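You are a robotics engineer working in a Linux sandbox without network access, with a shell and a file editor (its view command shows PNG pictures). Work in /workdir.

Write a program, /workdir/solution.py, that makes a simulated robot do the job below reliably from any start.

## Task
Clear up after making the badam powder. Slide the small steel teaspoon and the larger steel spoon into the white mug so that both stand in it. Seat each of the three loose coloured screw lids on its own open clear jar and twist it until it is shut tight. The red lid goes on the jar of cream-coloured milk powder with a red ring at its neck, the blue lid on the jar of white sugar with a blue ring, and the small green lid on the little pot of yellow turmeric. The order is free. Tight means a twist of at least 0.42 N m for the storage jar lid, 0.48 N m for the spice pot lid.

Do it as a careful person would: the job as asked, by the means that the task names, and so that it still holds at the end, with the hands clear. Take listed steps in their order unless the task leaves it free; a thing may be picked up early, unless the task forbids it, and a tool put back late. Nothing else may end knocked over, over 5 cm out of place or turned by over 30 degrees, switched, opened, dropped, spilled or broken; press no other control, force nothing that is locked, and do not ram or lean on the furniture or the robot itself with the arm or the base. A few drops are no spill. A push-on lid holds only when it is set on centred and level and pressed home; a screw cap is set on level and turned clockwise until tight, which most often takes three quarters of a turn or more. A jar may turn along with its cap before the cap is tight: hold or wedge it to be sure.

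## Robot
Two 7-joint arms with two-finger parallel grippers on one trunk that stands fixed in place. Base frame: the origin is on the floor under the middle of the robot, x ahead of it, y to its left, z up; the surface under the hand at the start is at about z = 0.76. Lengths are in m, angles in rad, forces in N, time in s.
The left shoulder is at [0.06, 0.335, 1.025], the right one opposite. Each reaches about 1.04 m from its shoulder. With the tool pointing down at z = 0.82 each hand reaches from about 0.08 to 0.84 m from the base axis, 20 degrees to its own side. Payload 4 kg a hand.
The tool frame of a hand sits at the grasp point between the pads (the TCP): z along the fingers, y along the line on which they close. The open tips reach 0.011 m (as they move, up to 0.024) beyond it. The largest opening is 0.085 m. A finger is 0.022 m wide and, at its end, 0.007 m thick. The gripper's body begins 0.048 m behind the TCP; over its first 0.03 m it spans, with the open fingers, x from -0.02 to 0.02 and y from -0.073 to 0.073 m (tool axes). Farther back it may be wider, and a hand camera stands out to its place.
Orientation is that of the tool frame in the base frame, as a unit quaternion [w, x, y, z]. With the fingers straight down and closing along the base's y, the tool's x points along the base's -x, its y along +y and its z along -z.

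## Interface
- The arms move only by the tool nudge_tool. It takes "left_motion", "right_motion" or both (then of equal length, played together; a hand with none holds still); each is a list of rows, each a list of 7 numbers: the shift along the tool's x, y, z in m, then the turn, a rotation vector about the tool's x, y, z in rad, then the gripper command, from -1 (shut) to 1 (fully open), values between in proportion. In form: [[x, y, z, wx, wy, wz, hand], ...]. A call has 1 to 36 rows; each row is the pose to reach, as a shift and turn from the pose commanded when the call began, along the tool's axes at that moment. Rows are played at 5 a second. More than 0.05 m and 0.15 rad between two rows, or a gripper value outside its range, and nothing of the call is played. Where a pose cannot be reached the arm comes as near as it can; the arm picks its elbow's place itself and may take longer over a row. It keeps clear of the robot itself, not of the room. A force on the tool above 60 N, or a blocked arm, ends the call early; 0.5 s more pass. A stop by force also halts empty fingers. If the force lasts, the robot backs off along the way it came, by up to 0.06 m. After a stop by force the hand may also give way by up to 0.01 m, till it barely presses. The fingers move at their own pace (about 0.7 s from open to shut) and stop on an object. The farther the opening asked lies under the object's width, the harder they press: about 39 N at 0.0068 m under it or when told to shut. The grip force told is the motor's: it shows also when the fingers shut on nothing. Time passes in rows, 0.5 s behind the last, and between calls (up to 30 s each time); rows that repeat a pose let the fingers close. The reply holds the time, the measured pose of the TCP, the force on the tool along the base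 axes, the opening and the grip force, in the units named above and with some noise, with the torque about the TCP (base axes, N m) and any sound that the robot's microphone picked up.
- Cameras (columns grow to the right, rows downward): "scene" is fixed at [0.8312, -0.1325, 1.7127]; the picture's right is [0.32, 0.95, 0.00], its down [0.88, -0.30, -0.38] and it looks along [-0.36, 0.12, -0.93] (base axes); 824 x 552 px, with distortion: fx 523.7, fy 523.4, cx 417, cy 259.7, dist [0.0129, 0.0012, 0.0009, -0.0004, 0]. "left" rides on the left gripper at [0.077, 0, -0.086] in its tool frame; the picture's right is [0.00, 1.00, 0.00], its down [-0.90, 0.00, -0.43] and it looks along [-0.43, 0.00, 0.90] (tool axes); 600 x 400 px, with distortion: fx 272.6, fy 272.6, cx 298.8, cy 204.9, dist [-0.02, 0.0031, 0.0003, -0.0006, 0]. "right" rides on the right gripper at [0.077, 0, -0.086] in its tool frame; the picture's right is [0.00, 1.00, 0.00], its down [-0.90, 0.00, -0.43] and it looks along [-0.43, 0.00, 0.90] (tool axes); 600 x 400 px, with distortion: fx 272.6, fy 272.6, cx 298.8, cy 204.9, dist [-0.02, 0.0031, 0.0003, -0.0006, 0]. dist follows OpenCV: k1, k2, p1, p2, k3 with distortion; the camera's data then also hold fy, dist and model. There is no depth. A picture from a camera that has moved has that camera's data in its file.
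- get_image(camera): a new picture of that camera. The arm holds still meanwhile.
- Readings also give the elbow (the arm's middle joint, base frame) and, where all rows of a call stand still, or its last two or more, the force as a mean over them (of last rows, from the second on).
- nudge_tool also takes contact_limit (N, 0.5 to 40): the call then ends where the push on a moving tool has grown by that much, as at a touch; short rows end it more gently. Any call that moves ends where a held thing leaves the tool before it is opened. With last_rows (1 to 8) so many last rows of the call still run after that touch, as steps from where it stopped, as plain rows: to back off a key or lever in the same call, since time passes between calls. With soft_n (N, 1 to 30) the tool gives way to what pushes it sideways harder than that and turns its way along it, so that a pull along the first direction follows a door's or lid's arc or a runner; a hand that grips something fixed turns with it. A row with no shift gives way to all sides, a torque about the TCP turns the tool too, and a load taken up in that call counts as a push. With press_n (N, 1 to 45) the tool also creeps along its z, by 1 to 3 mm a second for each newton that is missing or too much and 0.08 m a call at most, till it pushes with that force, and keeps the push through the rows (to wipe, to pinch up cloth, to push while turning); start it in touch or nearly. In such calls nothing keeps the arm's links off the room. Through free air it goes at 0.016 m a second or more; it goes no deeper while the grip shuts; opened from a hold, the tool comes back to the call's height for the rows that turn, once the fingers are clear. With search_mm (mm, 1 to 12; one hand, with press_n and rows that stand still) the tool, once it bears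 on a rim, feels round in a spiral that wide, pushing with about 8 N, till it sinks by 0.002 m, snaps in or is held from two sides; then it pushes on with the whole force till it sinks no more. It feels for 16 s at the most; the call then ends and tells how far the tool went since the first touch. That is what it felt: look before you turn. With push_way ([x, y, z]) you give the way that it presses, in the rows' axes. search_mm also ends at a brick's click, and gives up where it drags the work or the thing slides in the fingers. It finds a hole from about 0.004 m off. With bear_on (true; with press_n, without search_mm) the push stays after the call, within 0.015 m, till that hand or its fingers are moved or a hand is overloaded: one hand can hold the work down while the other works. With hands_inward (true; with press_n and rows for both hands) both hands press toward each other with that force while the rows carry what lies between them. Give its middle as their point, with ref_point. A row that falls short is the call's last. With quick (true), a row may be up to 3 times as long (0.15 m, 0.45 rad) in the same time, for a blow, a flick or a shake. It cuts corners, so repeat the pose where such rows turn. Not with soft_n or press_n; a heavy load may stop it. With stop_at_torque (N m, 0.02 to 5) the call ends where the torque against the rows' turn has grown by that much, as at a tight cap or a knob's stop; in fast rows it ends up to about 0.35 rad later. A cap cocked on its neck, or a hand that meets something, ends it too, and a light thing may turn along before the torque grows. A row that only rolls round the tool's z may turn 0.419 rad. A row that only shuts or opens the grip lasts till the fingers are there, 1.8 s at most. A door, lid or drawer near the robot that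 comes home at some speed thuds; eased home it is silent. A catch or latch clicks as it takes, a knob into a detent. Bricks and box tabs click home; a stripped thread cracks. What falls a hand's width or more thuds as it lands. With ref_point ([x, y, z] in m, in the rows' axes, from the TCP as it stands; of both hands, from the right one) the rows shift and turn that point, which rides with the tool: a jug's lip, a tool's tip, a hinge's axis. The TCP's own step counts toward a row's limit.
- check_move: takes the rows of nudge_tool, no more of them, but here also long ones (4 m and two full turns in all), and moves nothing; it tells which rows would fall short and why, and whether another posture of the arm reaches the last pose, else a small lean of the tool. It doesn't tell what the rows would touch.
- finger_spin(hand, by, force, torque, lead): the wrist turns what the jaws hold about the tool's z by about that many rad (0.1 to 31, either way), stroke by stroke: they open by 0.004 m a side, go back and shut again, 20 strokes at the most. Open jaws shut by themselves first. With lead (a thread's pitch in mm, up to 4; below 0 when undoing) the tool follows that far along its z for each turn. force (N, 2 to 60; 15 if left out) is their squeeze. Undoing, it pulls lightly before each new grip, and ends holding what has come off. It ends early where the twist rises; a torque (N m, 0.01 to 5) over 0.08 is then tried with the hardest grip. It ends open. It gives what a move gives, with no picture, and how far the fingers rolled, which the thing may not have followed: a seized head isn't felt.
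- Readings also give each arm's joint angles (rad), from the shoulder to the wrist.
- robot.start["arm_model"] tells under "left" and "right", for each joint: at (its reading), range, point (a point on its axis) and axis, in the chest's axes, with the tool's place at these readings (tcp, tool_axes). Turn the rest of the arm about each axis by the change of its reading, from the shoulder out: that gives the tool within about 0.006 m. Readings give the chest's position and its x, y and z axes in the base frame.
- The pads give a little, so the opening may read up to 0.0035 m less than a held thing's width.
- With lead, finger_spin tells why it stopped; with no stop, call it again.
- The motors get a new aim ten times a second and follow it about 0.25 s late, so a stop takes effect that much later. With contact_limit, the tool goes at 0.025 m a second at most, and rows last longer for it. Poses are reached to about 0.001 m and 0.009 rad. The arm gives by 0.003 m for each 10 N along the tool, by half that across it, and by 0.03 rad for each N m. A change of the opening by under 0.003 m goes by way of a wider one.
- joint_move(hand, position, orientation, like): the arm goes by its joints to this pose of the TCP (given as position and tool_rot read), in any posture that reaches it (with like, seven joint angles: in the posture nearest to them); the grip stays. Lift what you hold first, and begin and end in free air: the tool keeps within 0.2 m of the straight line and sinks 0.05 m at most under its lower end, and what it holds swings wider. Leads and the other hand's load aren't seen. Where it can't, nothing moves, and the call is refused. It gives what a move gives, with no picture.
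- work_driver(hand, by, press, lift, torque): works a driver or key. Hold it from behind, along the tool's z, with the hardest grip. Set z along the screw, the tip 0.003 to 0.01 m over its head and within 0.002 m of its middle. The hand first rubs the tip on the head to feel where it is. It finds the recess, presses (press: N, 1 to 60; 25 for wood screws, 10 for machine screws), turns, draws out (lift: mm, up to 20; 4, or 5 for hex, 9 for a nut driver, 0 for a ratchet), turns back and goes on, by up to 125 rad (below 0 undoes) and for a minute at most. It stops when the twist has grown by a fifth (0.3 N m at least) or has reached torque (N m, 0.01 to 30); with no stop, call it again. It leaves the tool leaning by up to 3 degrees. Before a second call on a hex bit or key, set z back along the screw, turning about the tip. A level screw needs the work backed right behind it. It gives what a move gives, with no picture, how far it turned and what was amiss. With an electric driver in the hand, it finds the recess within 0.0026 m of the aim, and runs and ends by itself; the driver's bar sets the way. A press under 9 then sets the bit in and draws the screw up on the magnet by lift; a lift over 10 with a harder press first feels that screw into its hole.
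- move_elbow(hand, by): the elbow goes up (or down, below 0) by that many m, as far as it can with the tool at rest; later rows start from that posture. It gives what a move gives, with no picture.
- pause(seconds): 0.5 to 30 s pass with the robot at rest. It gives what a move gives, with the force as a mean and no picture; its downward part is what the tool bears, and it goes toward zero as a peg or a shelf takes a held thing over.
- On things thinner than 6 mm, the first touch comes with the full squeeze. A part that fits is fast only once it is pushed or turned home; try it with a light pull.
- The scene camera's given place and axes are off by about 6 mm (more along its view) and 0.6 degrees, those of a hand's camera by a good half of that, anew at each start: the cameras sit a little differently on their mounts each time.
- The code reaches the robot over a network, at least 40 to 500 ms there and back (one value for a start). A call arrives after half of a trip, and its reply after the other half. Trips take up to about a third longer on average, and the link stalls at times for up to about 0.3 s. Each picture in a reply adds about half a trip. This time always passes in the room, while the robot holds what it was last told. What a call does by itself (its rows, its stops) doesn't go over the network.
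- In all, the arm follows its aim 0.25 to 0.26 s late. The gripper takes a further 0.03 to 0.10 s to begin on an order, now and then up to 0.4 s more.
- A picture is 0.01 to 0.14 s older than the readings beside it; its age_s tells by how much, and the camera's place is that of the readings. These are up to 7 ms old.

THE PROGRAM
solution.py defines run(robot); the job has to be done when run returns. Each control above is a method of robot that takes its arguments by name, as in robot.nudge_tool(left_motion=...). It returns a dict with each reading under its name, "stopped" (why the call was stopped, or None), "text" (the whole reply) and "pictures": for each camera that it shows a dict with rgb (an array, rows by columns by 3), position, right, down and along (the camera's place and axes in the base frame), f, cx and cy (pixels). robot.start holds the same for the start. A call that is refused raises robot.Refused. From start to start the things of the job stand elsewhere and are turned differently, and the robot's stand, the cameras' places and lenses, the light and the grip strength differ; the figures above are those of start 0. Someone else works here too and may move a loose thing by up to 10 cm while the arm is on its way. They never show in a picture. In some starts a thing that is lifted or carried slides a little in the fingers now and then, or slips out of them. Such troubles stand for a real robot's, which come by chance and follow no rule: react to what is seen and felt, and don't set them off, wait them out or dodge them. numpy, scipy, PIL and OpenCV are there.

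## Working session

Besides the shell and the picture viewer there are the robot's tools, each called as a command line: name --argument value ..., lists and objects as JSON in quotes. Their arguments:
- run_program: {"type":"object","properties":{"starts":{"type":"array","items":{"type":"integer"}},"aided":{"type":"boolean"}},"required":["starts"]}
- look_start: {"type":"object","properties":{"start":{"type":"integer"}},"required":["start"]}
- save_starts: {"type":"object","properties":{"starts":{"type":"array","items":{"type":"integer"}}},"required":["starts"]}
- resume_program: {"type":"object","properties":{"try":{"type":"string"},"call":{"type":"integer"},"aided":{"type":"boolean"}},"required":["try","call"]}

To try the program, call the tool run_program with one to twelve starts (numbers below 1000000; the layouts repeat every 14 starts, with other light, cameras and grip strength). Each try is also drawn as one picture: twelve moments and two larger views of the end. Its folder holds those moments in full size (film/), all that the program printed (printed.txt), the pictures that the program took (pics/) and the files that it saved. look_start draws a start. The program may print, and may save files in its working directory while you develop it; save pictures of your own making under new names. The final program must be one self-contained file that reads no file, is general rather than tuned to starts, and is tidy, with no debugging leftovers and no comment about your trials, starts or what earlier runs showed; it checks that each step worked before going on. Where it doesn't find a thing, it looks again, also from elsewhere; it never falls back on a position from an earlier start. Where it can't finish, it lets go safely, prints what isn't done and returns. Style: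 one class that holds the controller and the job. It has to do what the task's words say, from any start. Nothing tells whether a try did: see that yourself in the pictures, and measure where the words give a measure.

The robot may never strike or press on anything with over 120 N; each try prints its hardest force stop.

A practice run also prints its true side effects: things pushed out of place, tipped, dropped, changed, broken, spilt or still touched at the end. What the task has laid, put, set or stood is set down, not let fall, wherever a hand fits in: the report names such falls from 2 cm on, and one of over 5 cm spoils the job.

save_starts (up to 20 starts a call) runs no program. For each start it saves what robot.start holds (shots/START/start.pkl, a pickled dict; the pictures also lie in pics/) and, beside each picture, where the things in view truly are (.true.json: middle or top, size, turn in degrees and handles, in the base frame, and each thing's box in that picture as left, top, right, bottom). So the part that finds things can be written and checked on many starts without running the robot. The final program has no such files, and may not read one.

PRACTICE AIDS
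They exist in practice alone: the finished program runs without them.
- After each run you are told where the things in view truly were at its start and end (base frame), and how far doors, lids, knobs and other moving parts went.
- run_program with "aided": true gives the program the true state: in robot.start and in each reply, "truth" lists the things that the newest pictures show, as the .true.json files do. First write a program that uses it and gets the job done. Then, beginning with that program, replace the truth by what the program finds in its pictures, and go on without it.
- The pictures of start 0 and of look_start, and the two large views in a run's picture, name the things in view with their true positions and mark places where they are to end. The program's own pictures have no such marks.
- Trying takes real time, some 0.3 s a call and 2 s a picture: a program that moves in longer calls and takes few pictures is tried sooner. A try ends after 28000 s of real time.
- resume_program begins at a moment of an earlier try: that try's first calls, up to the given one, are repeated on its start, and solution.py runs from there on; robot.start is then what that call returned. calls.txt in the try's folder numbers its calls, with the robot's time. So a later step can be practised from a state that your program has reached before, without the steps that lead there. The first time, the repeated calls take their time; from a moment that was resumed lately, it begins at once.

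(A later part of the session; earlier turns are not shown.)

View /tmp/m0.png

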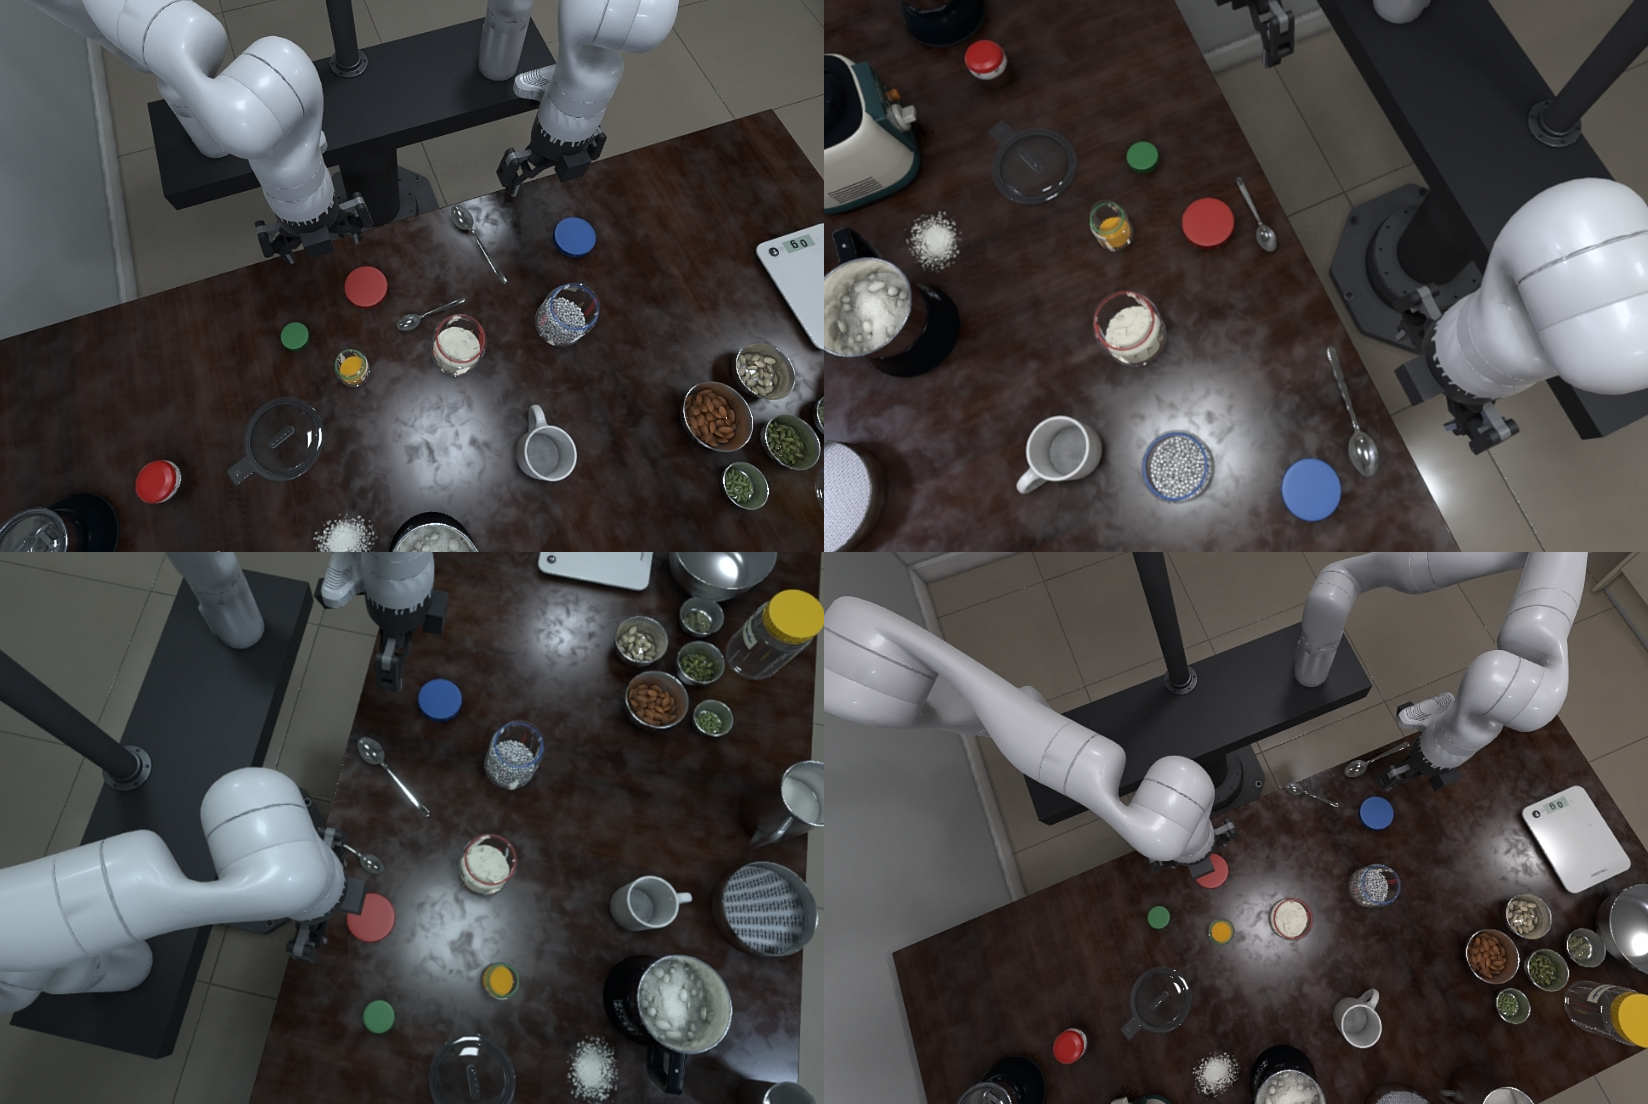

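View /tmp/m1.png

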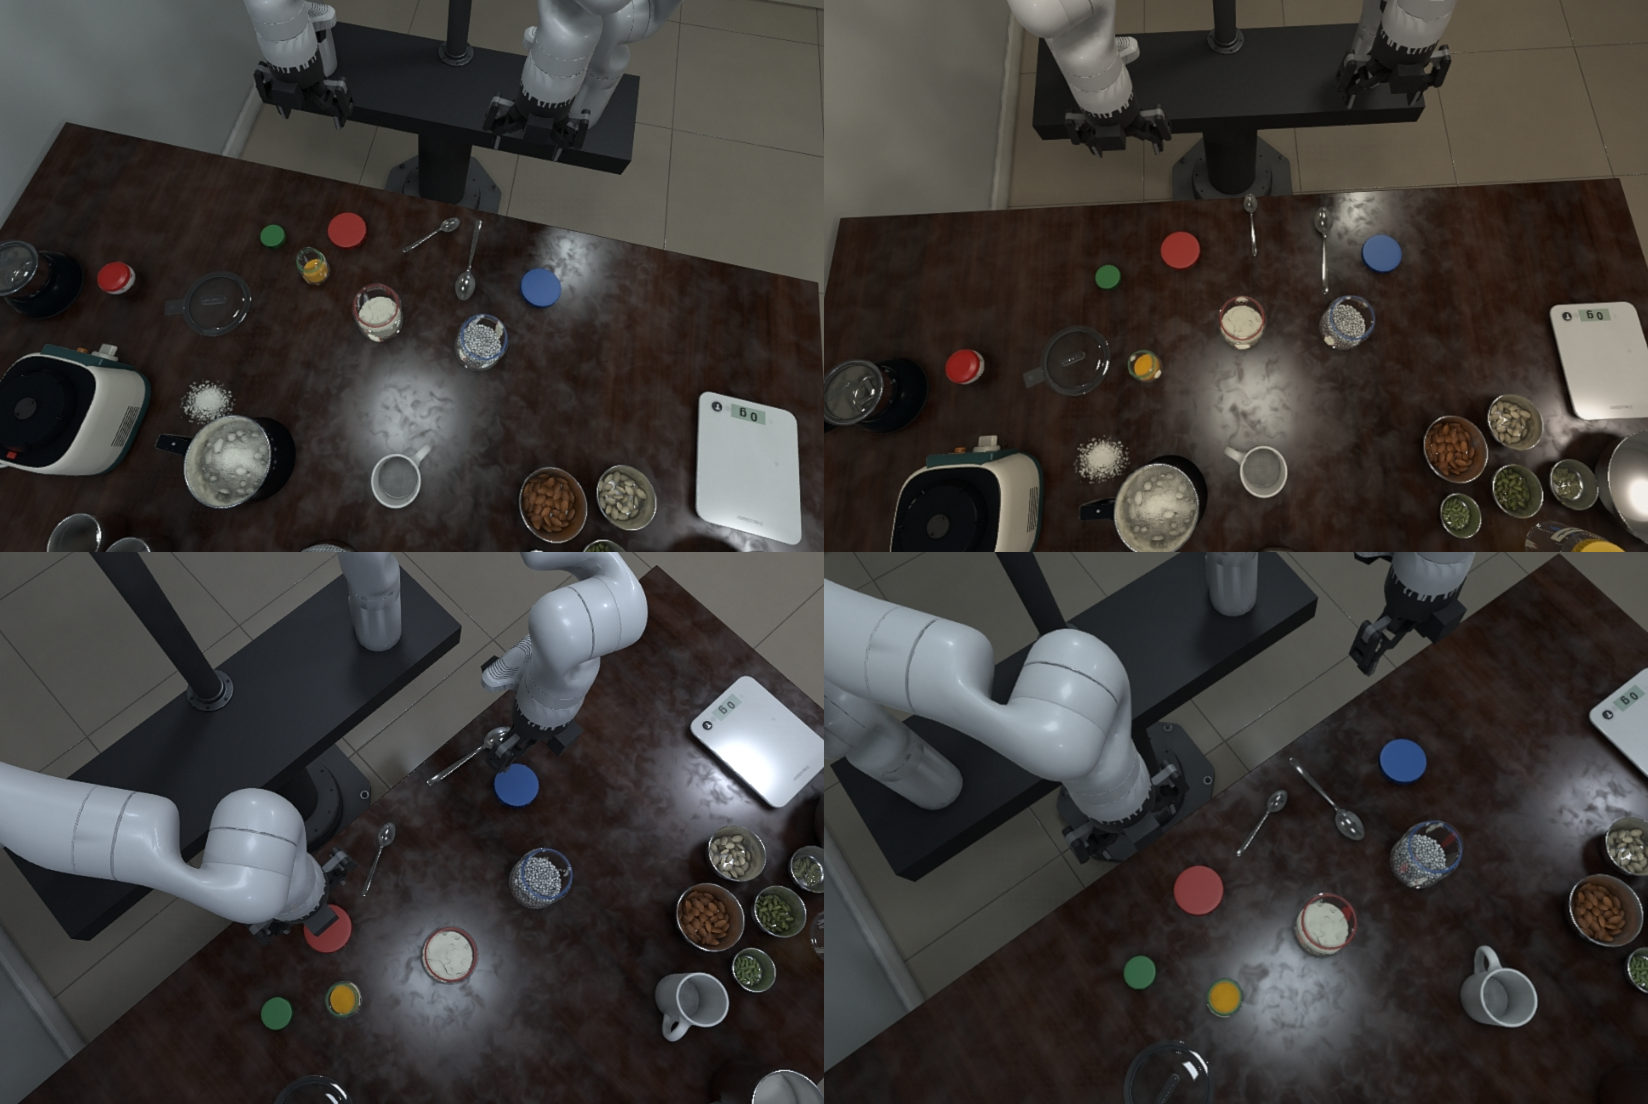

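View /tmp/m2.png

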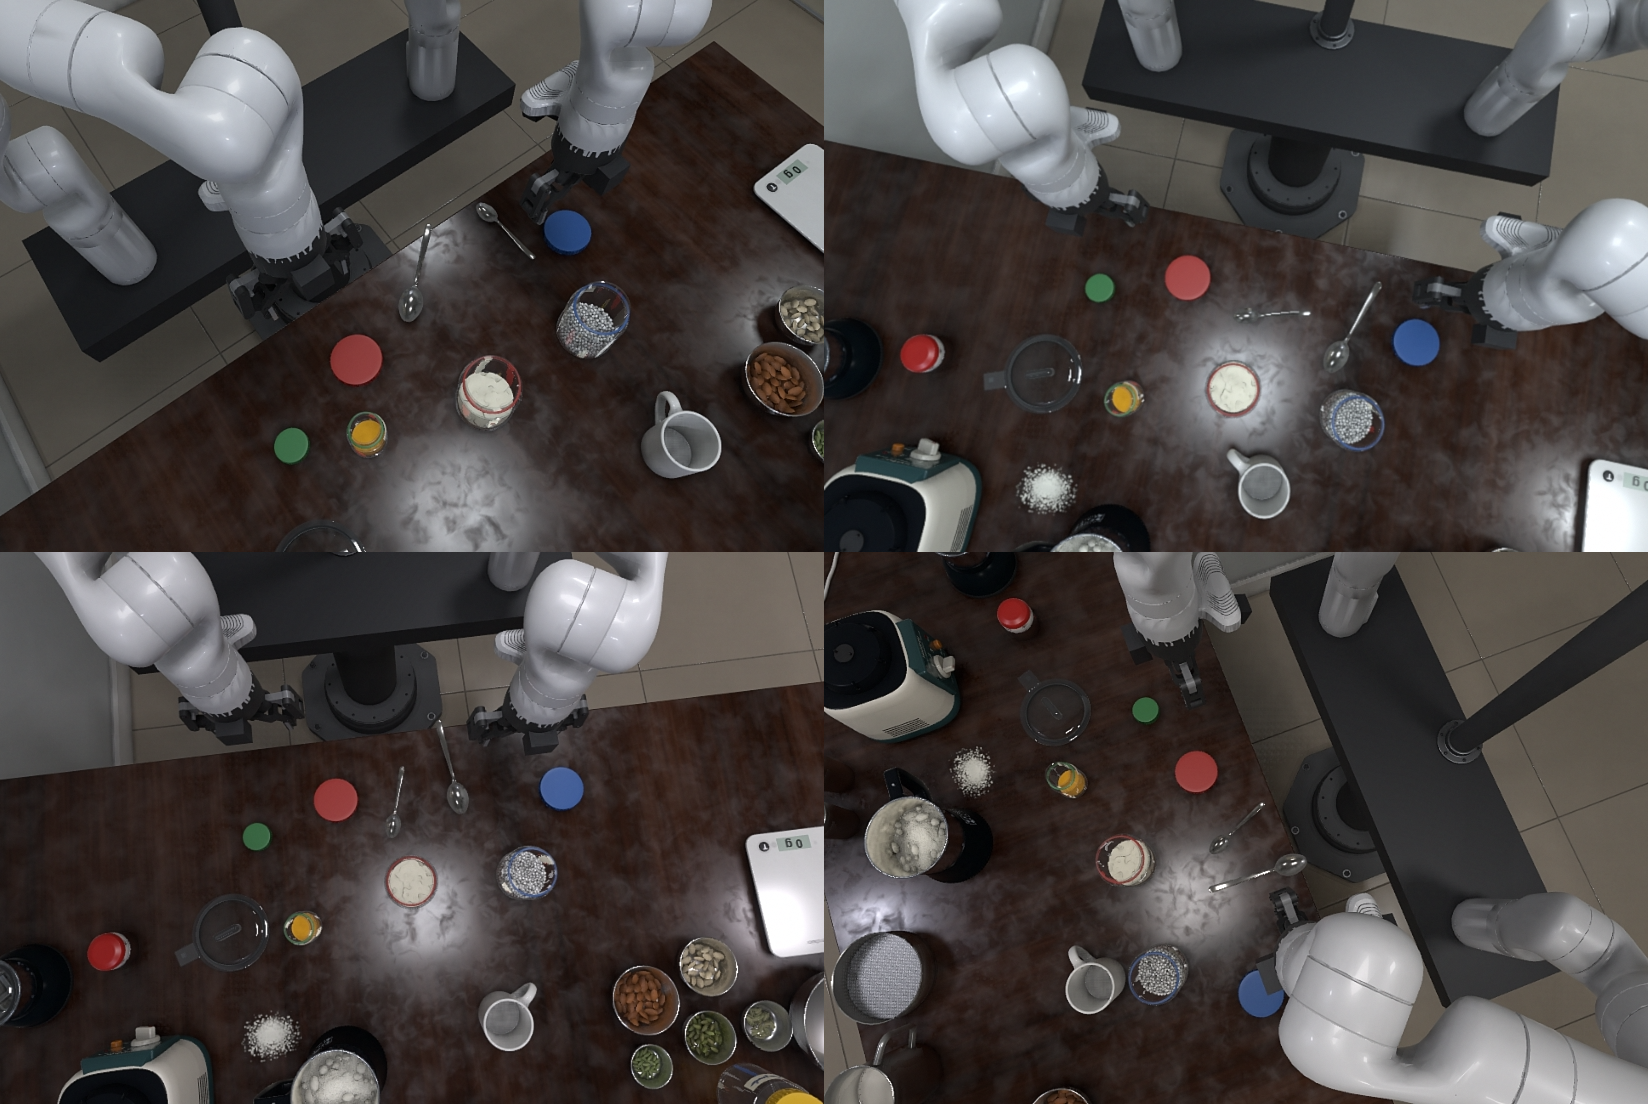

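View /tmp/m3.png

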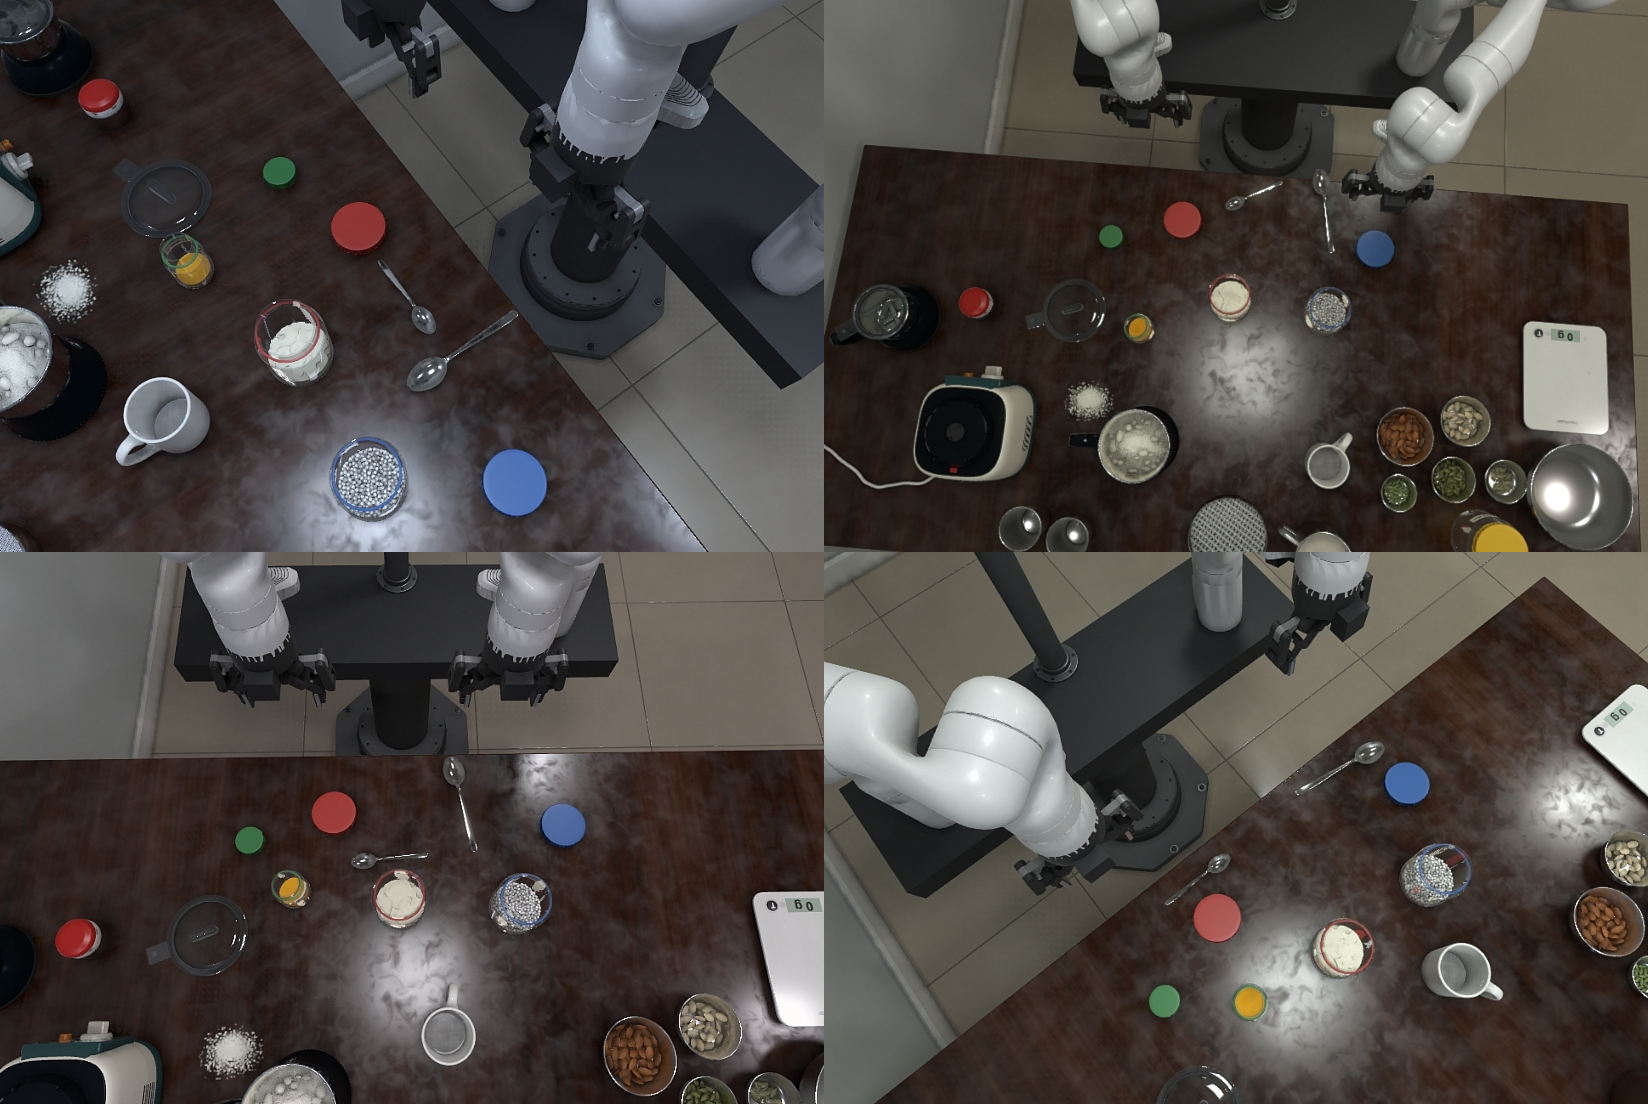

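```bash
cd /workdir; for s in 1 2 3 4 5 6 7 8 9 10 11 12 13; do echo $s; python3 -c "
import json
for c in ['scene','left','right']:
  for t in json.load(open('shots/$s/pics/000_%s.true.json'%c))['things']:
    if t['name']=='mug' or (t['name'] not in ['teaspoon','spoon','storage jar','storage jar lid','spice pot','spice pot lid','big grinder jar lid']): print('   ',c,t)
"; done
```

```text
1
    scene {'name': 'mug', 'top': [0.859, 0.166, 0.767], 'size': [0.051, 0.051], 'yaw': 19.0}
    left {'name': 'mug', 'top': [0.859, 0.166, 0.767], 'size': [0.051, 0.051], 'yaw': 19.0}
    right {'name': 'mug', 'top': [0.859, 0.166, 0.767], 'size': [0.051, 0.051], 'yaw': 19.0}
2
    scene {'name': 'mug', 'top': [0.88, -0.057, 0.767], 'size': [0.051, 0.051], 'yaw': 21.0}
    left {'name': 'mug', 'top': [0.88, -0.057, 0.767], 'size': [0.051, 0.051], 'yaw': 21.0}
    right {'name': 'mug', 'top': [0.88, -0.057, 0.767], 'size': [0.051, 0.051], 'yaw': 21.0}
3
    scene {'name': 'mug', 'top': [0.862, 0.039, 0.767], 'size': [0.051, 0.051], 'yaw': 120.0}
    left {'name': 'mug', 'top': [0.862, 0.039, 0.767], 'size': [0.051, 0.051], 'yaw': 120.0}
    right {'name': 'mug', 'top': [0.862, 0.039, 0.767], 'size': [0.051, 0.051], 'yaw': 120.0}
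4
    scene {'name': 'mug', 'top': [0.94, 0.107, 0.767], 'size': [0.051, 0.051], 'yaw': 147.0}
    left {'name': 'mug', 'top': [0.94, 0.107, 0.767], 'size': [0.051, 0.051], 'yaw': 147.0}
    right {'name': 'mug', 'top': [0.94, 0.107, 0.767], 'size': [0.051, 0.051], 'yaw': 147.0}
5
    scene {'name': 'mug', 'top': [0.93, 0.022, 0.767], 'size': [0.051, 0.051], 'yaw': -120.0}
    left {'name': 'mug', 'top': [0.93, 0.022, 0.767], 'size': [0.051, 0.051], 'yaw': -120.0}
    right {'name': 'mug', 'top': [0.93, 0.022, 0.767], 'size': [0.051, 0.051], 'yaw': -120.0}
6
    scene {'name': 'mug', 'top': [0.927, 0.244, 0.767], 'size': [0.051, 0.051], 'yaw': -78.0}
    left {'name': 'mug', 'top': [0.927, 0.244, 0.767], 'size': [0.051, 0.051], 'yaw': -78.0}
    right {'name': 'mug', 'top': [0.927, 0.244, 0.767], 'size': [0.051, 0.051], 'yaw': -78.0}
7
    scene {'name': 'mug', 'top': [0.906, 0.189, 0.767], 'size': [0.051, 0.051], 'yaw': 154.0}
    left {'name': 'mug', 'top': [0.906, 0.189, 0.767], 'size': [0.051, 0.051], 'yaw': 154.0}
    right {'name': 'mug', 'top': [0.906, 0.189, 0.767], 'size': [0.051, 0.051], 'yaw': 154.0}
8
    scene {'name': 'mug', 'top': [0.838, 0.169, 0.767], 'size': [0.051, 0.051], 'yaw': 152.0}
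    scene {'name': 'mug', 'centre': [0.822, 0.177, 0.807], 'size': [0.116, 0.078, 0.095], 'yaw': 152.0, 'tilt': 0, 'foot_top_z': [0.76, 0.855], 'handles': [[0.775, 0.203, 0.815]], 'box': [641, 391, 721, 478]}
    left {'name': 'mug', 'top': [0.838, 0.169, 0.767], 'size': [0.051, 0.051], 'yaw': 152.0}
    left {'name': 'mug', 'centre': [0.822, 0.177, 0.807], 'size': [0.116, 0.078, 0.095], 'yaw': 152.0, 'tilt': 0, 'foot_top_z': [0.76, 0.855], 'handles': [[0.775, 0.203, 0.815]], 'box': [259, 306, 311, 378]}
    right {'name': 'mug', 'top': [0.838, 0.169, 0.767], 'size': [0.051, 0.051], 'yaw': 152.0}
    right {'name': 'mug', 'centre': [0.822, 0.177, 0.807], 'size': [0.116, 0.078, 0.095], 'yaw': 152.0, 'tilt': 0, 'foot_top_z': [0.76, 0.855], 'handles': [[0.775, 0.203, 0.815]], 'box': [476, 317, 494, 331]}
9
    scene {'name': 'mug', 'top': [0.809, 0.028, 0.767], 'size': [0.051, 0.051], 'yaw': -121.0}
    scene {'name': 'mug', 'centre': [0.8, 0.012, 0.807], 'size': [0.116, 0.078, 0.095], 'yaw': -121.0, 'tilt': 0, 'foot_top_z': [0.76, 0.855], 'handles': [[0.772, -0.033, 0.815]], 'box': [402, 449, 466, 519]}
    left {'name': 'mug', 'top': [0.809, 0.028, 0.767], 'size': [0.051, 0.051], 'yaw': -121.0}
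    left {'name': 'mug', 'centre': [0.8, 0.012, 0.807], 'size': [0.116, 0.078, 0.095], 'yaw': -121.0, 'tilt': 0, 'foot_top_z': [0.76, 0.855], 'handles': [[0.772, -0.033, 0.815]], 'box': [170, 288, 221, 362]}
    right {'name': 'mug', 'top': [0.809, 0.028, 0.767], 'size': [0.051, 0.051], 'yaw': -121.0}
    right {'name': 'mug', 'centre': [0.8, 0.012, 0.807], 'size': [0.116, 0.078, 0.095], 'yaw': -121.0, 'tilt': 0, 'foot_top_z': [0.76, 0.855], 'handles': [[0.772, -0.033, 0.815]], 'box': [471, 306, 494, 327]}
10
    scene {'name': 'mug', 'top': [0.914, 0.176, 0.767], 'size': [0.051, 0.051], 'yaw': 131.0}
    left {'name': 'mug', 'top': [0.914, 0.176, 0.767], 'size': [0.051, 0.051], 'yaw': 131.0}
    right {'name': 'mug', 'top': [0.914, 0.176, 0.767], 'size': [0.051, 0.051], 'yaw': 131.0}
11
    scene {'name': 'mug', 'top': [0.735, 0.179, 0.767], 'size': [0.051, 0.051], 'yaw': -75.0}
    scene {'name': 'mug', 'centre': [0.74, 0.162, 0.807], 'size': [0.116, 0.078, 0.095], 'yaw': -75.0, 'tilt': 0, 'foot_top_z': [0.76, 0.855], 'handles': [[0.753, 0.11, 0.815]], 'box': [241, 393, 301, 462]}
    left {'name': 'mug', 'top': [0.735, 0.179, 0.767], 'size': [0.051, 0.051], 'yaw': -75.0}
    left {'name': 'mug', 'centre': [0.74, 0.162, 0.807], 'size': [0.116, 0.078, 0.095], 'yaw': -75.0, 'tilt': 0, 'foot_top_z': [0.76, 0.855], 'handles': [[0.753, 0.11, 0.815]], 'box': [242, 285, 303, 354]}
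    right {'name': 'mug', 'top': [0.735, 0.179, 0.767], 'size': [0.051, 0.051], 'yaw': -75.0}
    right {'name': 'mug', 'centre': [0.74, 0.162, 0.807], 'size': [0.116, 0.078, 0.095], 'yaw': -75.0, 'tilt': 0, 'foot_top_z': [0.76, 0.855], 'handles': [[0.753, 0.11, 0.815]], 'box': [454, 285, 540, 352]}
12
    scene {'name': 'mug', 'top': [0.899, 0.042, 0.767], 'size': [0.051, 0.051], 'yaw': 16.0}
    left {'name': 'mug', 'top': [0.899, 0.042, 0.767], 'size': [0.051, 0.051], 'yaw': 16.0}
    right {'name': 'mug', 'top': [0.899, 0.042, 0.767], 'size': [0.051, 0.051], 'yaw': 16.0}
13
    scene {'name': 'mug', 'top': [0.981, 0.165, 0.767], 'size': [0.051, 0.051], 'yaw': 144.0}
    left {'name': 'mug', 'top': [0.981, 0.165, 0.767], 'size': [0.051, 0.051], 'yaw': 144.0}
    right {'name': 'mug', 'top': [0.981, 0.165, 0.767], 'size': [0.051, 0.051], 'yaw': 144.0}
```

```bash
mkdir -p /workdir/dev; cd /workdir; cat > dev/base.py <<'E'
import numpy as np, cv2, pickle, time
from scipy.spatial.transform import Rotation as Rot, Slerp
np.set_printoptions(precision=4, suppress=True, linewidth=170)
def quat_R(q): return Rot.from_quat([q[1],q[2],q[3],q[0]]).as_matrix()
def R_quat(R):
    q=Rot.from_matrix(R).as_quat(); return [float(q[3]),float(q[0]),float(q[1]),float(q[2])]
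def Rz(a): return Rot.from_rotvec([0,0,a]).as_matrix()
def Ry(a): return Rot.from_rotvec([0,a,0]).as_matrix()
def Rx(a): return Rot.from_rotvec([a,0,0]).as_matrix()
DOWN=np.diag([-1.,1,-1])
def ori(yaw=0,pitch=0,roll=0):
    # pitch: lean of the fingers from down toward the heading yaw
    return Rz(yaw)@Ry(-pitch)@DOWN@Rz(roll)
class B:
    def __init__(s,robot):
        s.r=robot; s.s=robot.start; s.grip={'left':1.0,'right':1.0}; s.n=0; s.log=[]
    def pose(s,h): return np.array(s.s[h+'_position']),quat_R(s.s[h+'_tool_rot'])
    def call(s,name,**k):
        t=time.time(); s.s=getattr(s.r,name)(**k); s.n+=1
        s.log.append((name,{a:b for a,b in k.items() if 'motion' not in a},{a:b for a,b in s.s.items() if a!='pictures'}))
        return s.s
    def show(s,h,tag=''):
        r=s.s
        print(f"[{s.n}] {tag} t={r['clock']} {h} p={r[h+'_position']} q={r[h+'_tool_rot']} F={r[h+'_wrist_force']} T={r[h+'_wrist_torque']} o={r[h+'_opening']} g={r[h+'_grasp_force']} j={r[h+'_joint angles']} stop={r['stopped']}")
    def rows(s,h,way,step=0.045,turn=0.14):
        p0,R0=s.pose(h); p,R=p0,R0; out=[]
        for w in way:
            p1=p if w[0] is None else np.array(w[0],float); R1=R if w[1] is None else w[1]
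            if len(w)>2 and w[2] is not None: s.grip[h]=w[2]
            rv=Rot.from_matrix(R.T@R1).as_rotvec()
            n=max(1,int(np.ceil(max(np.linalg.norm(p1-p)/step,np.linalg.norm(rv)/turn))))
            for i in range(1,n+1):
                out.append((p+(p1-p)*i/n,R@Rot.from_rotvec(rv*i/n).as_matrix(),s.grip[h]))
            p,R=p1,R1
        return out
    def rel(s,base,rows):
        p0,R0=base
        return [[*map(float,R0.T@(p-p0)),*map(float,Rot.from_matrix(R0.T@R).as_rotvec()),float(g)] for p,R,g in rows]
    def go(s,h,way,step=0.045,turn=0.14,**k):
        rows=s.rows(h,way,step,turn); base=s.pose(h)
        while rows:
            c,rows=rows[:20],rows[20:]
            s.call('nudge_tool',**{h+'_motion':s.rel(base,c)},**k)
            base=c[-1][:2]
            if s.s['stopped']: break
        return s.s
    def pic(s,cam):
        r=s.call('get_image',camera=cam); return r['pictures'][cam]
    def save(s): pickle.dump(s.log,open('log.pkl','wb'))
E
cat > dev/e1.py <<'E'
def run(robot):
    b=B(robot)
    t=time.time()
    b.go('right',[([0.5,-0.12,0.90],ori())]); b.show('right'); print(b.s['text'], b.s['pictures'].keys(), b.s.keys())
    r=b.call('get_image',camera='right'); print(r['text'],r.keys())
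    b.go('right',[([0.5,-0.12,0.82],ori())]); b.show('right')
    b.pic('right')
    b.go('right',[([0.5,-0.12,0.98],ori()),([0.67,0,0.95],ori())]); b.show('right')
    b.pic('right')
    b.go('right',[([0.67,0,1.0],ori()),([0.48,-0.05,0.9],ori(0.3,0.6)),([0.54,-0.04,0.83],ori(0.3,1.1))]); b.show('right')
    b.pic('right')
    b.go('right',[([0.50,-0.08,0.85],ori(0.3,1.1)),([0.53,-0.18,0.82],ori(0.,1.1))]); b.show('right')
    b.pic('right')
    b.go('left',[([0.50,0.2,0.9],ori(0.,0.6)),([0.56,0.2,0.82],ori(0.,1.2))]); b.show('left')
    b.pic('left')
    b.pic('scene')
    b.save()
E
cat dev/base.py dev/e1.py > solution.py
```

```text
(no output)
```

run_program --starts '[0]' --aided true

```text
start 0: the program crashed; ended at 2 s after 2 calls; force stops 0; side effects: none; picture: runs/002_start0/film.png
truly, at the start (base frame, m): teaspoon middle [0.587, -0.018, 0.767], turned -85.0 degrees; mug top [0.878, 0.071, 0.767], turned 170.0 degrees; spoon middle [0.484, 0.117, 0.769], turned -168.0 degrees; storage jar middle [0.67, 0.0, 0.821], turned -90.0 degrees; storage jar middle [0.68, 0.2, 0.821], turned -90.0 degrees; spice pot middle [0.645, -0.185, 0.804], turned 155.0 degrees; storage jar lid middle [0.5, -0.12, 0.767], turned -90.0 degrees; spice pot lid middle [0.55, -0.27, 0.767], turned -90.0 degrees; storage jar lid middle [0.53, 0.3, 0.767], turned -90.0 degrees; big grinder jar lid middle [0.721, -0.346, 0.78], turned -70.0 degrees; mug middle [0.86, 0.074, 0.807], turned 170.0 degrees
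truly, at the end (base frame, m): teaspoon middle [0.587, -0.018, 0.767], turned -85.0 degrees; mug top [0.878, 0.071, 0.767], turned 170.0 degrees; spoon middle [0.484, 0.117, 0.769], turned -168.0 degrees; storage jar middle [0.67, 0.0, 0.821], turned -90.0 degrees; storage jar middle [0.68, 0.2, 0.821], turned -90.0 degrees; spice pot middle [0.645, -0.185, 0.804], turned 155.0 degrees; storage jar lid middle [0.5, -0.12, 0.767], turned -90.0 degrees; spice pot lid middle [0.55, -0.27, 0.767], turned -90.0 degrees; storage jar lid middle [0.53, 0.3, 0.767], turned -90.0 degrees; big grinder jar lid middle [0.721, -0.346, 0.78], turned -70.0 degrees; mug middle [0.86, 0.074, 0.807], turned 170.0 degrees
[1]  t=1.4 right p=[0.4993, -0.1186, 0.8981] q=[0.0, 0.0, 1.0, -0.001] F=[-0.3, -0.1, -0.5] T=[-0.01, -0.07, 0.01] o=0.0855 g=0.0 j=[0.037, 0.67, -0.677, 1.569, 0.461, 1.068, 2.306] stop=None
clock: 1.4
left_position: [0.5156, 0.1719, 1.0347]
left_tool_rot: [0.0, 0.0, 1.0, 0.0]
left_wrist_force: [0.0, -0.2, 0.1]
left_wrist_torque: [0.01, 0.0, 0.0]
left_opening: 0.0851
left_grasp_force: 0.0
left_joint angles: [-0.049, 0.503, -0.635, 1.332, 0.295, 1.401, 2.566]
left_elbow: [0.2594, 0.3498, 1.3953]
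right_position: [0.4993, -0.1186, 0.8981]
right_tool_rot: [0.0, 0.0, 1.0, -0.001]
right_wrist_force: [-0.3, -0.1, -0.5]
right_wrist_torque: [-0.01, -0.07, 0.01]
right_opening: 0.0855
right_grasp_force: 0.0
right_joint angles: [0.037, 0.67, -0.677, 1.569, 0.461, 1.068, 2.306]
right_elbow: [0.3173, -0.3281, 1.3548]
right joints allow a turn about the tool's z of: [6.283, -1.222]
chest position: [0.0001, -0.0001, 1.0247]
chest axes: [[1.0, 0.0, 0.0], [0.0, 1.0, 0.0], [0.0, 0.0, 1.0]] dict_keys([]) dict_keys(['stopped', 'text', 'clock', 'left_position', 'left_tool_rot', 'left_wrist_force', 'left_wrist_torque', 'left_opening', 'left_grasp_force', 'left_joint angles', 'left_elbow', 'right_position', 'right_tool_rot', 'right_wrist_force', 'right_wrist_torque', 'right_opening', 'right_grasp_force', 'right_joint angles', 'right_elbow', "right joints allow a turn about the tool's z of", 'chest position', 'chest axes', 'truth', 'pictures'])
taken dict_keys(['stopped', 'text', 'taken', 'truth', 'pictures'])
Traceback (most recent call last):
  File "solution.py", line 55, in run
    b.go('right',[([0.5,-0.12,0.82],ori())]); b.show('right')
    ~~~~^^^^^^^^^^^^^^^^^^^^^^^^^^^^^^^^^^^^
  File "solution.py", line 40, in go
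    rows=s.rows(h,way,step,turn); base=s.pose(h)
  File "solution.py", line 26, in rows
    p0,R0=s.pose(h); p,R=p0,R0; out=[]
          ~~~~~~^^^
  File "solution.py", line 17, in pose
    def pose(s,h): return np.array(s.s[h+'_position']),quat_R(s.s[h+'_tool_rot'])
                                   ~~~^^^^^^^^^^^^^^^
KeyError: 'right_position'
```

```bash
cd /workdir; python3 - <<'E'
s=open('dev/base.py').read()
s=s.replace("r=s.call('get_image',camera=cam); return r['pictures'][cam]","r=s.r.get_image(camera=cam); s.n+=1; s.truth=r.get('truth'); s.log.append(('get_image',{'camera':cam},{a:b for a,b in r.items() if a!='pictures'})); return r['pictures'][cam]")
open('dev/base.py','w').write(s)
s=open('dev/e1.py').read()
s=s.replace("; print(b.s['text'], b.s['pictures'].keys(), b.s.keys())","").replace("r=b.call('get_image',camera='right'); print(r['text'],r.keys())","b.pic('right'); print(b.truth)")
open('dev/e1.py','w').write(s)
E
cat dev/base.py dev/e1.py > solution.py
```

```text
(no output)
```

run_program --starts '[0]' --aided true

```text
start 0: the program ran to its end; ended at 17 s after 13 calls; force stops 0; side effects: none; picture: runs/003_start0/film.png
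truly, at the start (base frame, m): teaspoon middle [0.587, -0.018, 0.767], turned -85.0 degrees; mug top [0.878, 0.071, 0.767], turned 170.0 degrees; spoon middle [0.484, 0.117, 0.769], turned -168.0 degrees; storage jar middle [0.67, 0.0, 0.821], turned -90.0 degrees; storage jar middle [0.68, 0.2, 0.821], turned -90.0 degrees; spice pot middle [0.645, -0.185, 0.804], turned 155.0 degrees; storage jar lid middle [0.5, -0.12, 0.767], turned -90.0 degrees; spice pot lid middle [0.55, -0.27, 0.767], turned -90.0 degrees; storage jar lid middle [0.53, 0.3, 0.767], turned -90.0 degrees; big grinder jar lid middle [0.721, -0.346, 0.78], turned -70.0 degrees; mug middle [0.86, 0.074, 0.807], turned 170.0 degrees
truly, at the end (base frame, m): teaspoon middle [0.587, -0.018, 0.767], turned -85.0 degrees; mug top [0.878, 0.071, 0.767], turned 170.0 degrees; spoon middle [0.484, 0.117, 0.769], turned -168.0 degrees; storage jar middle [0.67, 0.0, 0.821], turned -90.0 degrees; storage jar middle [0.68, 0.2, 0.821], turned -90.0 degrees; spice pot middle [0.645, -0.185, 0.804], turned 155.0 degrees; storage jar lid middle [0.5, -0.12, 0.767], turned -90.0 degrees; spice pot lid middle [0.55, -0.27, 0.767], turned -90.0 degrees; storage jar lid middle [0.53, 0.3, 0.767], turned -90.0 degrees; big grinder jar lid middle [0.721, -0.346, 0.78], turned -70.0 degrees; mug middle [0.86, 0.074, 0.807], turned 170.0 degrees; dial middle [0.72, -0.525, 0.808], turned to 0.0 degrees (shut 0.0, open 355.0); kitchen timer middle [0.72, -0.525, 0.777], turned -100.0 degrees; almond bowl middle [0.915, 0.37, 0.783], turned -90.0 degrees; mixer speed dial middle [0.862, -0.456, 0.832], turned to 0.0 degrees (shut 0.0, open 120.0); cashew bowl middle [0.875, 0.49, 0.78], turned -90.0 degrees
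truly, parts that move: dial turns from 0 (shut) to 355 (open) degrees: 0 at the start, 0 to 0 on the way, 0 at the end; mixer speed dial turns from 0 (shut) to 120 (open) degrees: 0 at the start, 0 to 0 on the way, 0 at the end
.0, 'tilt': 0, 'foot_top_z': [0.76, 0.774], 'handles': [[0.585, 0.001, 0.767]]}, {'name': 'mug', 'top': [0.878, 0.071, 0.767], 'size': [0.051, 0.051], 'yaw': 170.0}, {'name': 'spoon', 'centre': [0.484, 0.117, 0.769], 'size': [0.189, 0.039, 0.018], 'yaw': -168.0, 'tilt': 0, 'foot_top_z': [0.76, 0.778], 'handles': [[0.51, 0.123, 0.768]]}, {'name': 'storage jar', 'centre': [0.67, 0.0, 0.821], 'size': [0.09, 0.09, 0.123], 'yaw': -90.0, 'tilt': 0, 'foot_top_z': [0.76, 0.883]}, {'name': 'storage jar', 'centre': [0.68, 0.2, 0.821], 'size': [0.09, 0.09, 0.123], 'yaw': -90.0, 'tilt': 0, 'foot_top_z': [0.76, 0.883]}, {'name': 'spice pot', 'centre': [0.645, -0.185, 0.804], 'size': [0.056, 0.056, 0.088], 'yaw': 155.0, 'tilt': 0, 'foot_top_z': [0.76, 0.848]}, {'name': 'storage jar lid', 'centre': [0.5, -0.12, 0.767], 'size': [0.082, 0.081, 0.015], 'yaw': -90.0, 'tilt': 0, 'foot_top_z': [0.76, 0.775]}, {'name': 'spice pot lid', 'centre': [0.55, -0.27, 0.767], 'size': [0.05, 0.05, 0.015], 'yaw': -90.0, 'tilt': 0, 'foot_top_z': [0.76, 0.775]}, {'name': 'storage jar lid', 'centre': [0.53, 0.3, 0.767], 'size': [0.082, 0.081, 0.015], 'yaw': -90.0, 'tilt': 0, 'foot_top_z': [0.76, 0.775]}, {'name': 'big grinder jar lid', 'centre': [0.721, -0.346, 0.78], 'size': [0.17, 0.136, 0.04], 'yaw': -70.0, 'tilt': 0, 'foot_top_z': [0.76, 0.8], 'handles': [[0.715, -0.33, 0.789]]}, {'name': 'mug', 'centre': [0.86, 0.074, 0.807], 'size': [0.116, 0.078, 0.095], 'yaw': 170.0, 'tilt': 0, 'foot_top_z': [0.76, 0.855], 'handles': [[0.808, 0.083, 0.815]]}]
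[3]  t=2.5 right p=[0.501, -0.1176, 0.8207] q=[-0.001, 0.0, 1.0, 0.0] F=[-0.2, 0.0, -0.8] T=[0.03, 0.0, -0.01] o=0.0855 g=0.1 j=[0.075, 0.782, -0.613, 1.648, 0.548, 0.892, 2.239] stop=None
[5]  t=5.3 right p=[0.6683, -0.0044, 0.9491] q=[-0.001, 0.0, 1.0, 0.0] F=[0.5, 0.0, -0.2] T=[0.01, -0.03, 0.01] o=0.0855 g=0.1 j=[0.429, 1.164, -0.586, 0.248, 0.543, 1.768, 2.573] stop=None
[7]  t=6.4 right p=[0.6694, -0.0012, 0.9684] q=[0.002, 0.0, 1.0, 0.003] F=[-0.4, 0.0, 0.3] T=[-0.01, 0.0, -0.04] o=0.0855 g=0.0 j=[0.49, 1.222, -0.562, 0.019, 0.557, 1.895, 2.641] stop=None
[9]  t=12.6 right p=[0.5302, -0.1826, 0.8247] q=[0.522, -0.002, 0.853, -0.001] F=[1.4, -0.1, -0.9] T=[-0.01, 0.03, -0.02] o=0.0855 g=0.0 j=[0.417, 1.011, -0.3, 2.496, 2.513, 1.524, 0.016] stop=None
[11]  t=17.0 left p=[0.5608, 0.1992, 0.8201] q=[0.564, 0.0, 0.826, -0.001] F=[0.0, 0.7, 0.0] T=[0.05, 0.0, 0.03] o=0.0851 g=0.1 j=[0.387, 1.103, -0.202, 2.454, 2.634, 1.639, -0.037] stop=None
```

```bash
cd /workdir; ls runs/*/ runs/*/pics
```

```text
runs/002_start0/:
calls.txt
film
film.png
pics
printed.txt
solution.py

runs/002_start0/pics:
000_left.json
000_left.png
000_right.json
000_right.png
000_scene.json
000_scene.png
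002_right.json
002_right.png

runs/003_start0/:
calls.txt
film
film.png
log.pkl
pics
printed.txt
solution.py

runs/003_start0/pics:
000_left.json
000_left.png
000_right.json
000_right.png
000_scene.json
000_scene.png
002_right.json
002_right.png
004_right.json
004_right.png
007_right.json
007_right.png
009_right.json
009_right.png
012_right.json
012_right.png
014_left.json
014_left.png
015_scene.json
015_scene.png
```

```bash
cd /workdir; cat > dev/mont.py <<'E'
import sys
from PIL import Image, ImageDraw
def mont(out,files,cols=2,scale=1.0):
    ims=[Image.open(f).convert('RGB') for f in files]
    w=int(max(i.width for i in ims)*scale); h=int(max(i.height for i in ims)*scale)
    rows=(len(ims)+cols-1)//cols
    M=Image.new('RGB',(w*cols,h*rows))
    for k,(i,f) in enumerate(zip(ims,files)):
        i=i.resize((int(i.width*scale),int(i.height*scale)),Image.LANCZOS)
        ImageDraw.Draw(i).text((3,3),f.split('/')[-1],fill=(255,255,0))
        M.paste(i,((k%cols)*w,(k//cols)*h))
    M.save(out)
if __name__=='__main__':
    mont('/tmp/m.png',sys.argv[3:],int(sys.argv[1]),float(sys.argv[2]))
E
d=runs/003_start0/pics; python3 dev/mont.py 2 1.25 $d/002_right.png $d/004_right.png $d/007_right.png $d/009_right.png $d/012_right.png $d/014_left.png; cat runs/003_start0/calls.txt | cut -c1-200
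```

```text
1 1.4 s nudge_tool
2 1.5 s get_image
3 2.5 s nudge_tool
4 2.6 s get_image
5 5.3 s nudge_tool
6 5.4 s get_image
7 6.4 s nudge_tool
8 6.5 s get_image
9 12.6 s nudge_tool
10 12.6 s get_image
11 17.0 s nudge_tool
12 17.1 s get_image
13 17.2 s get_image
```

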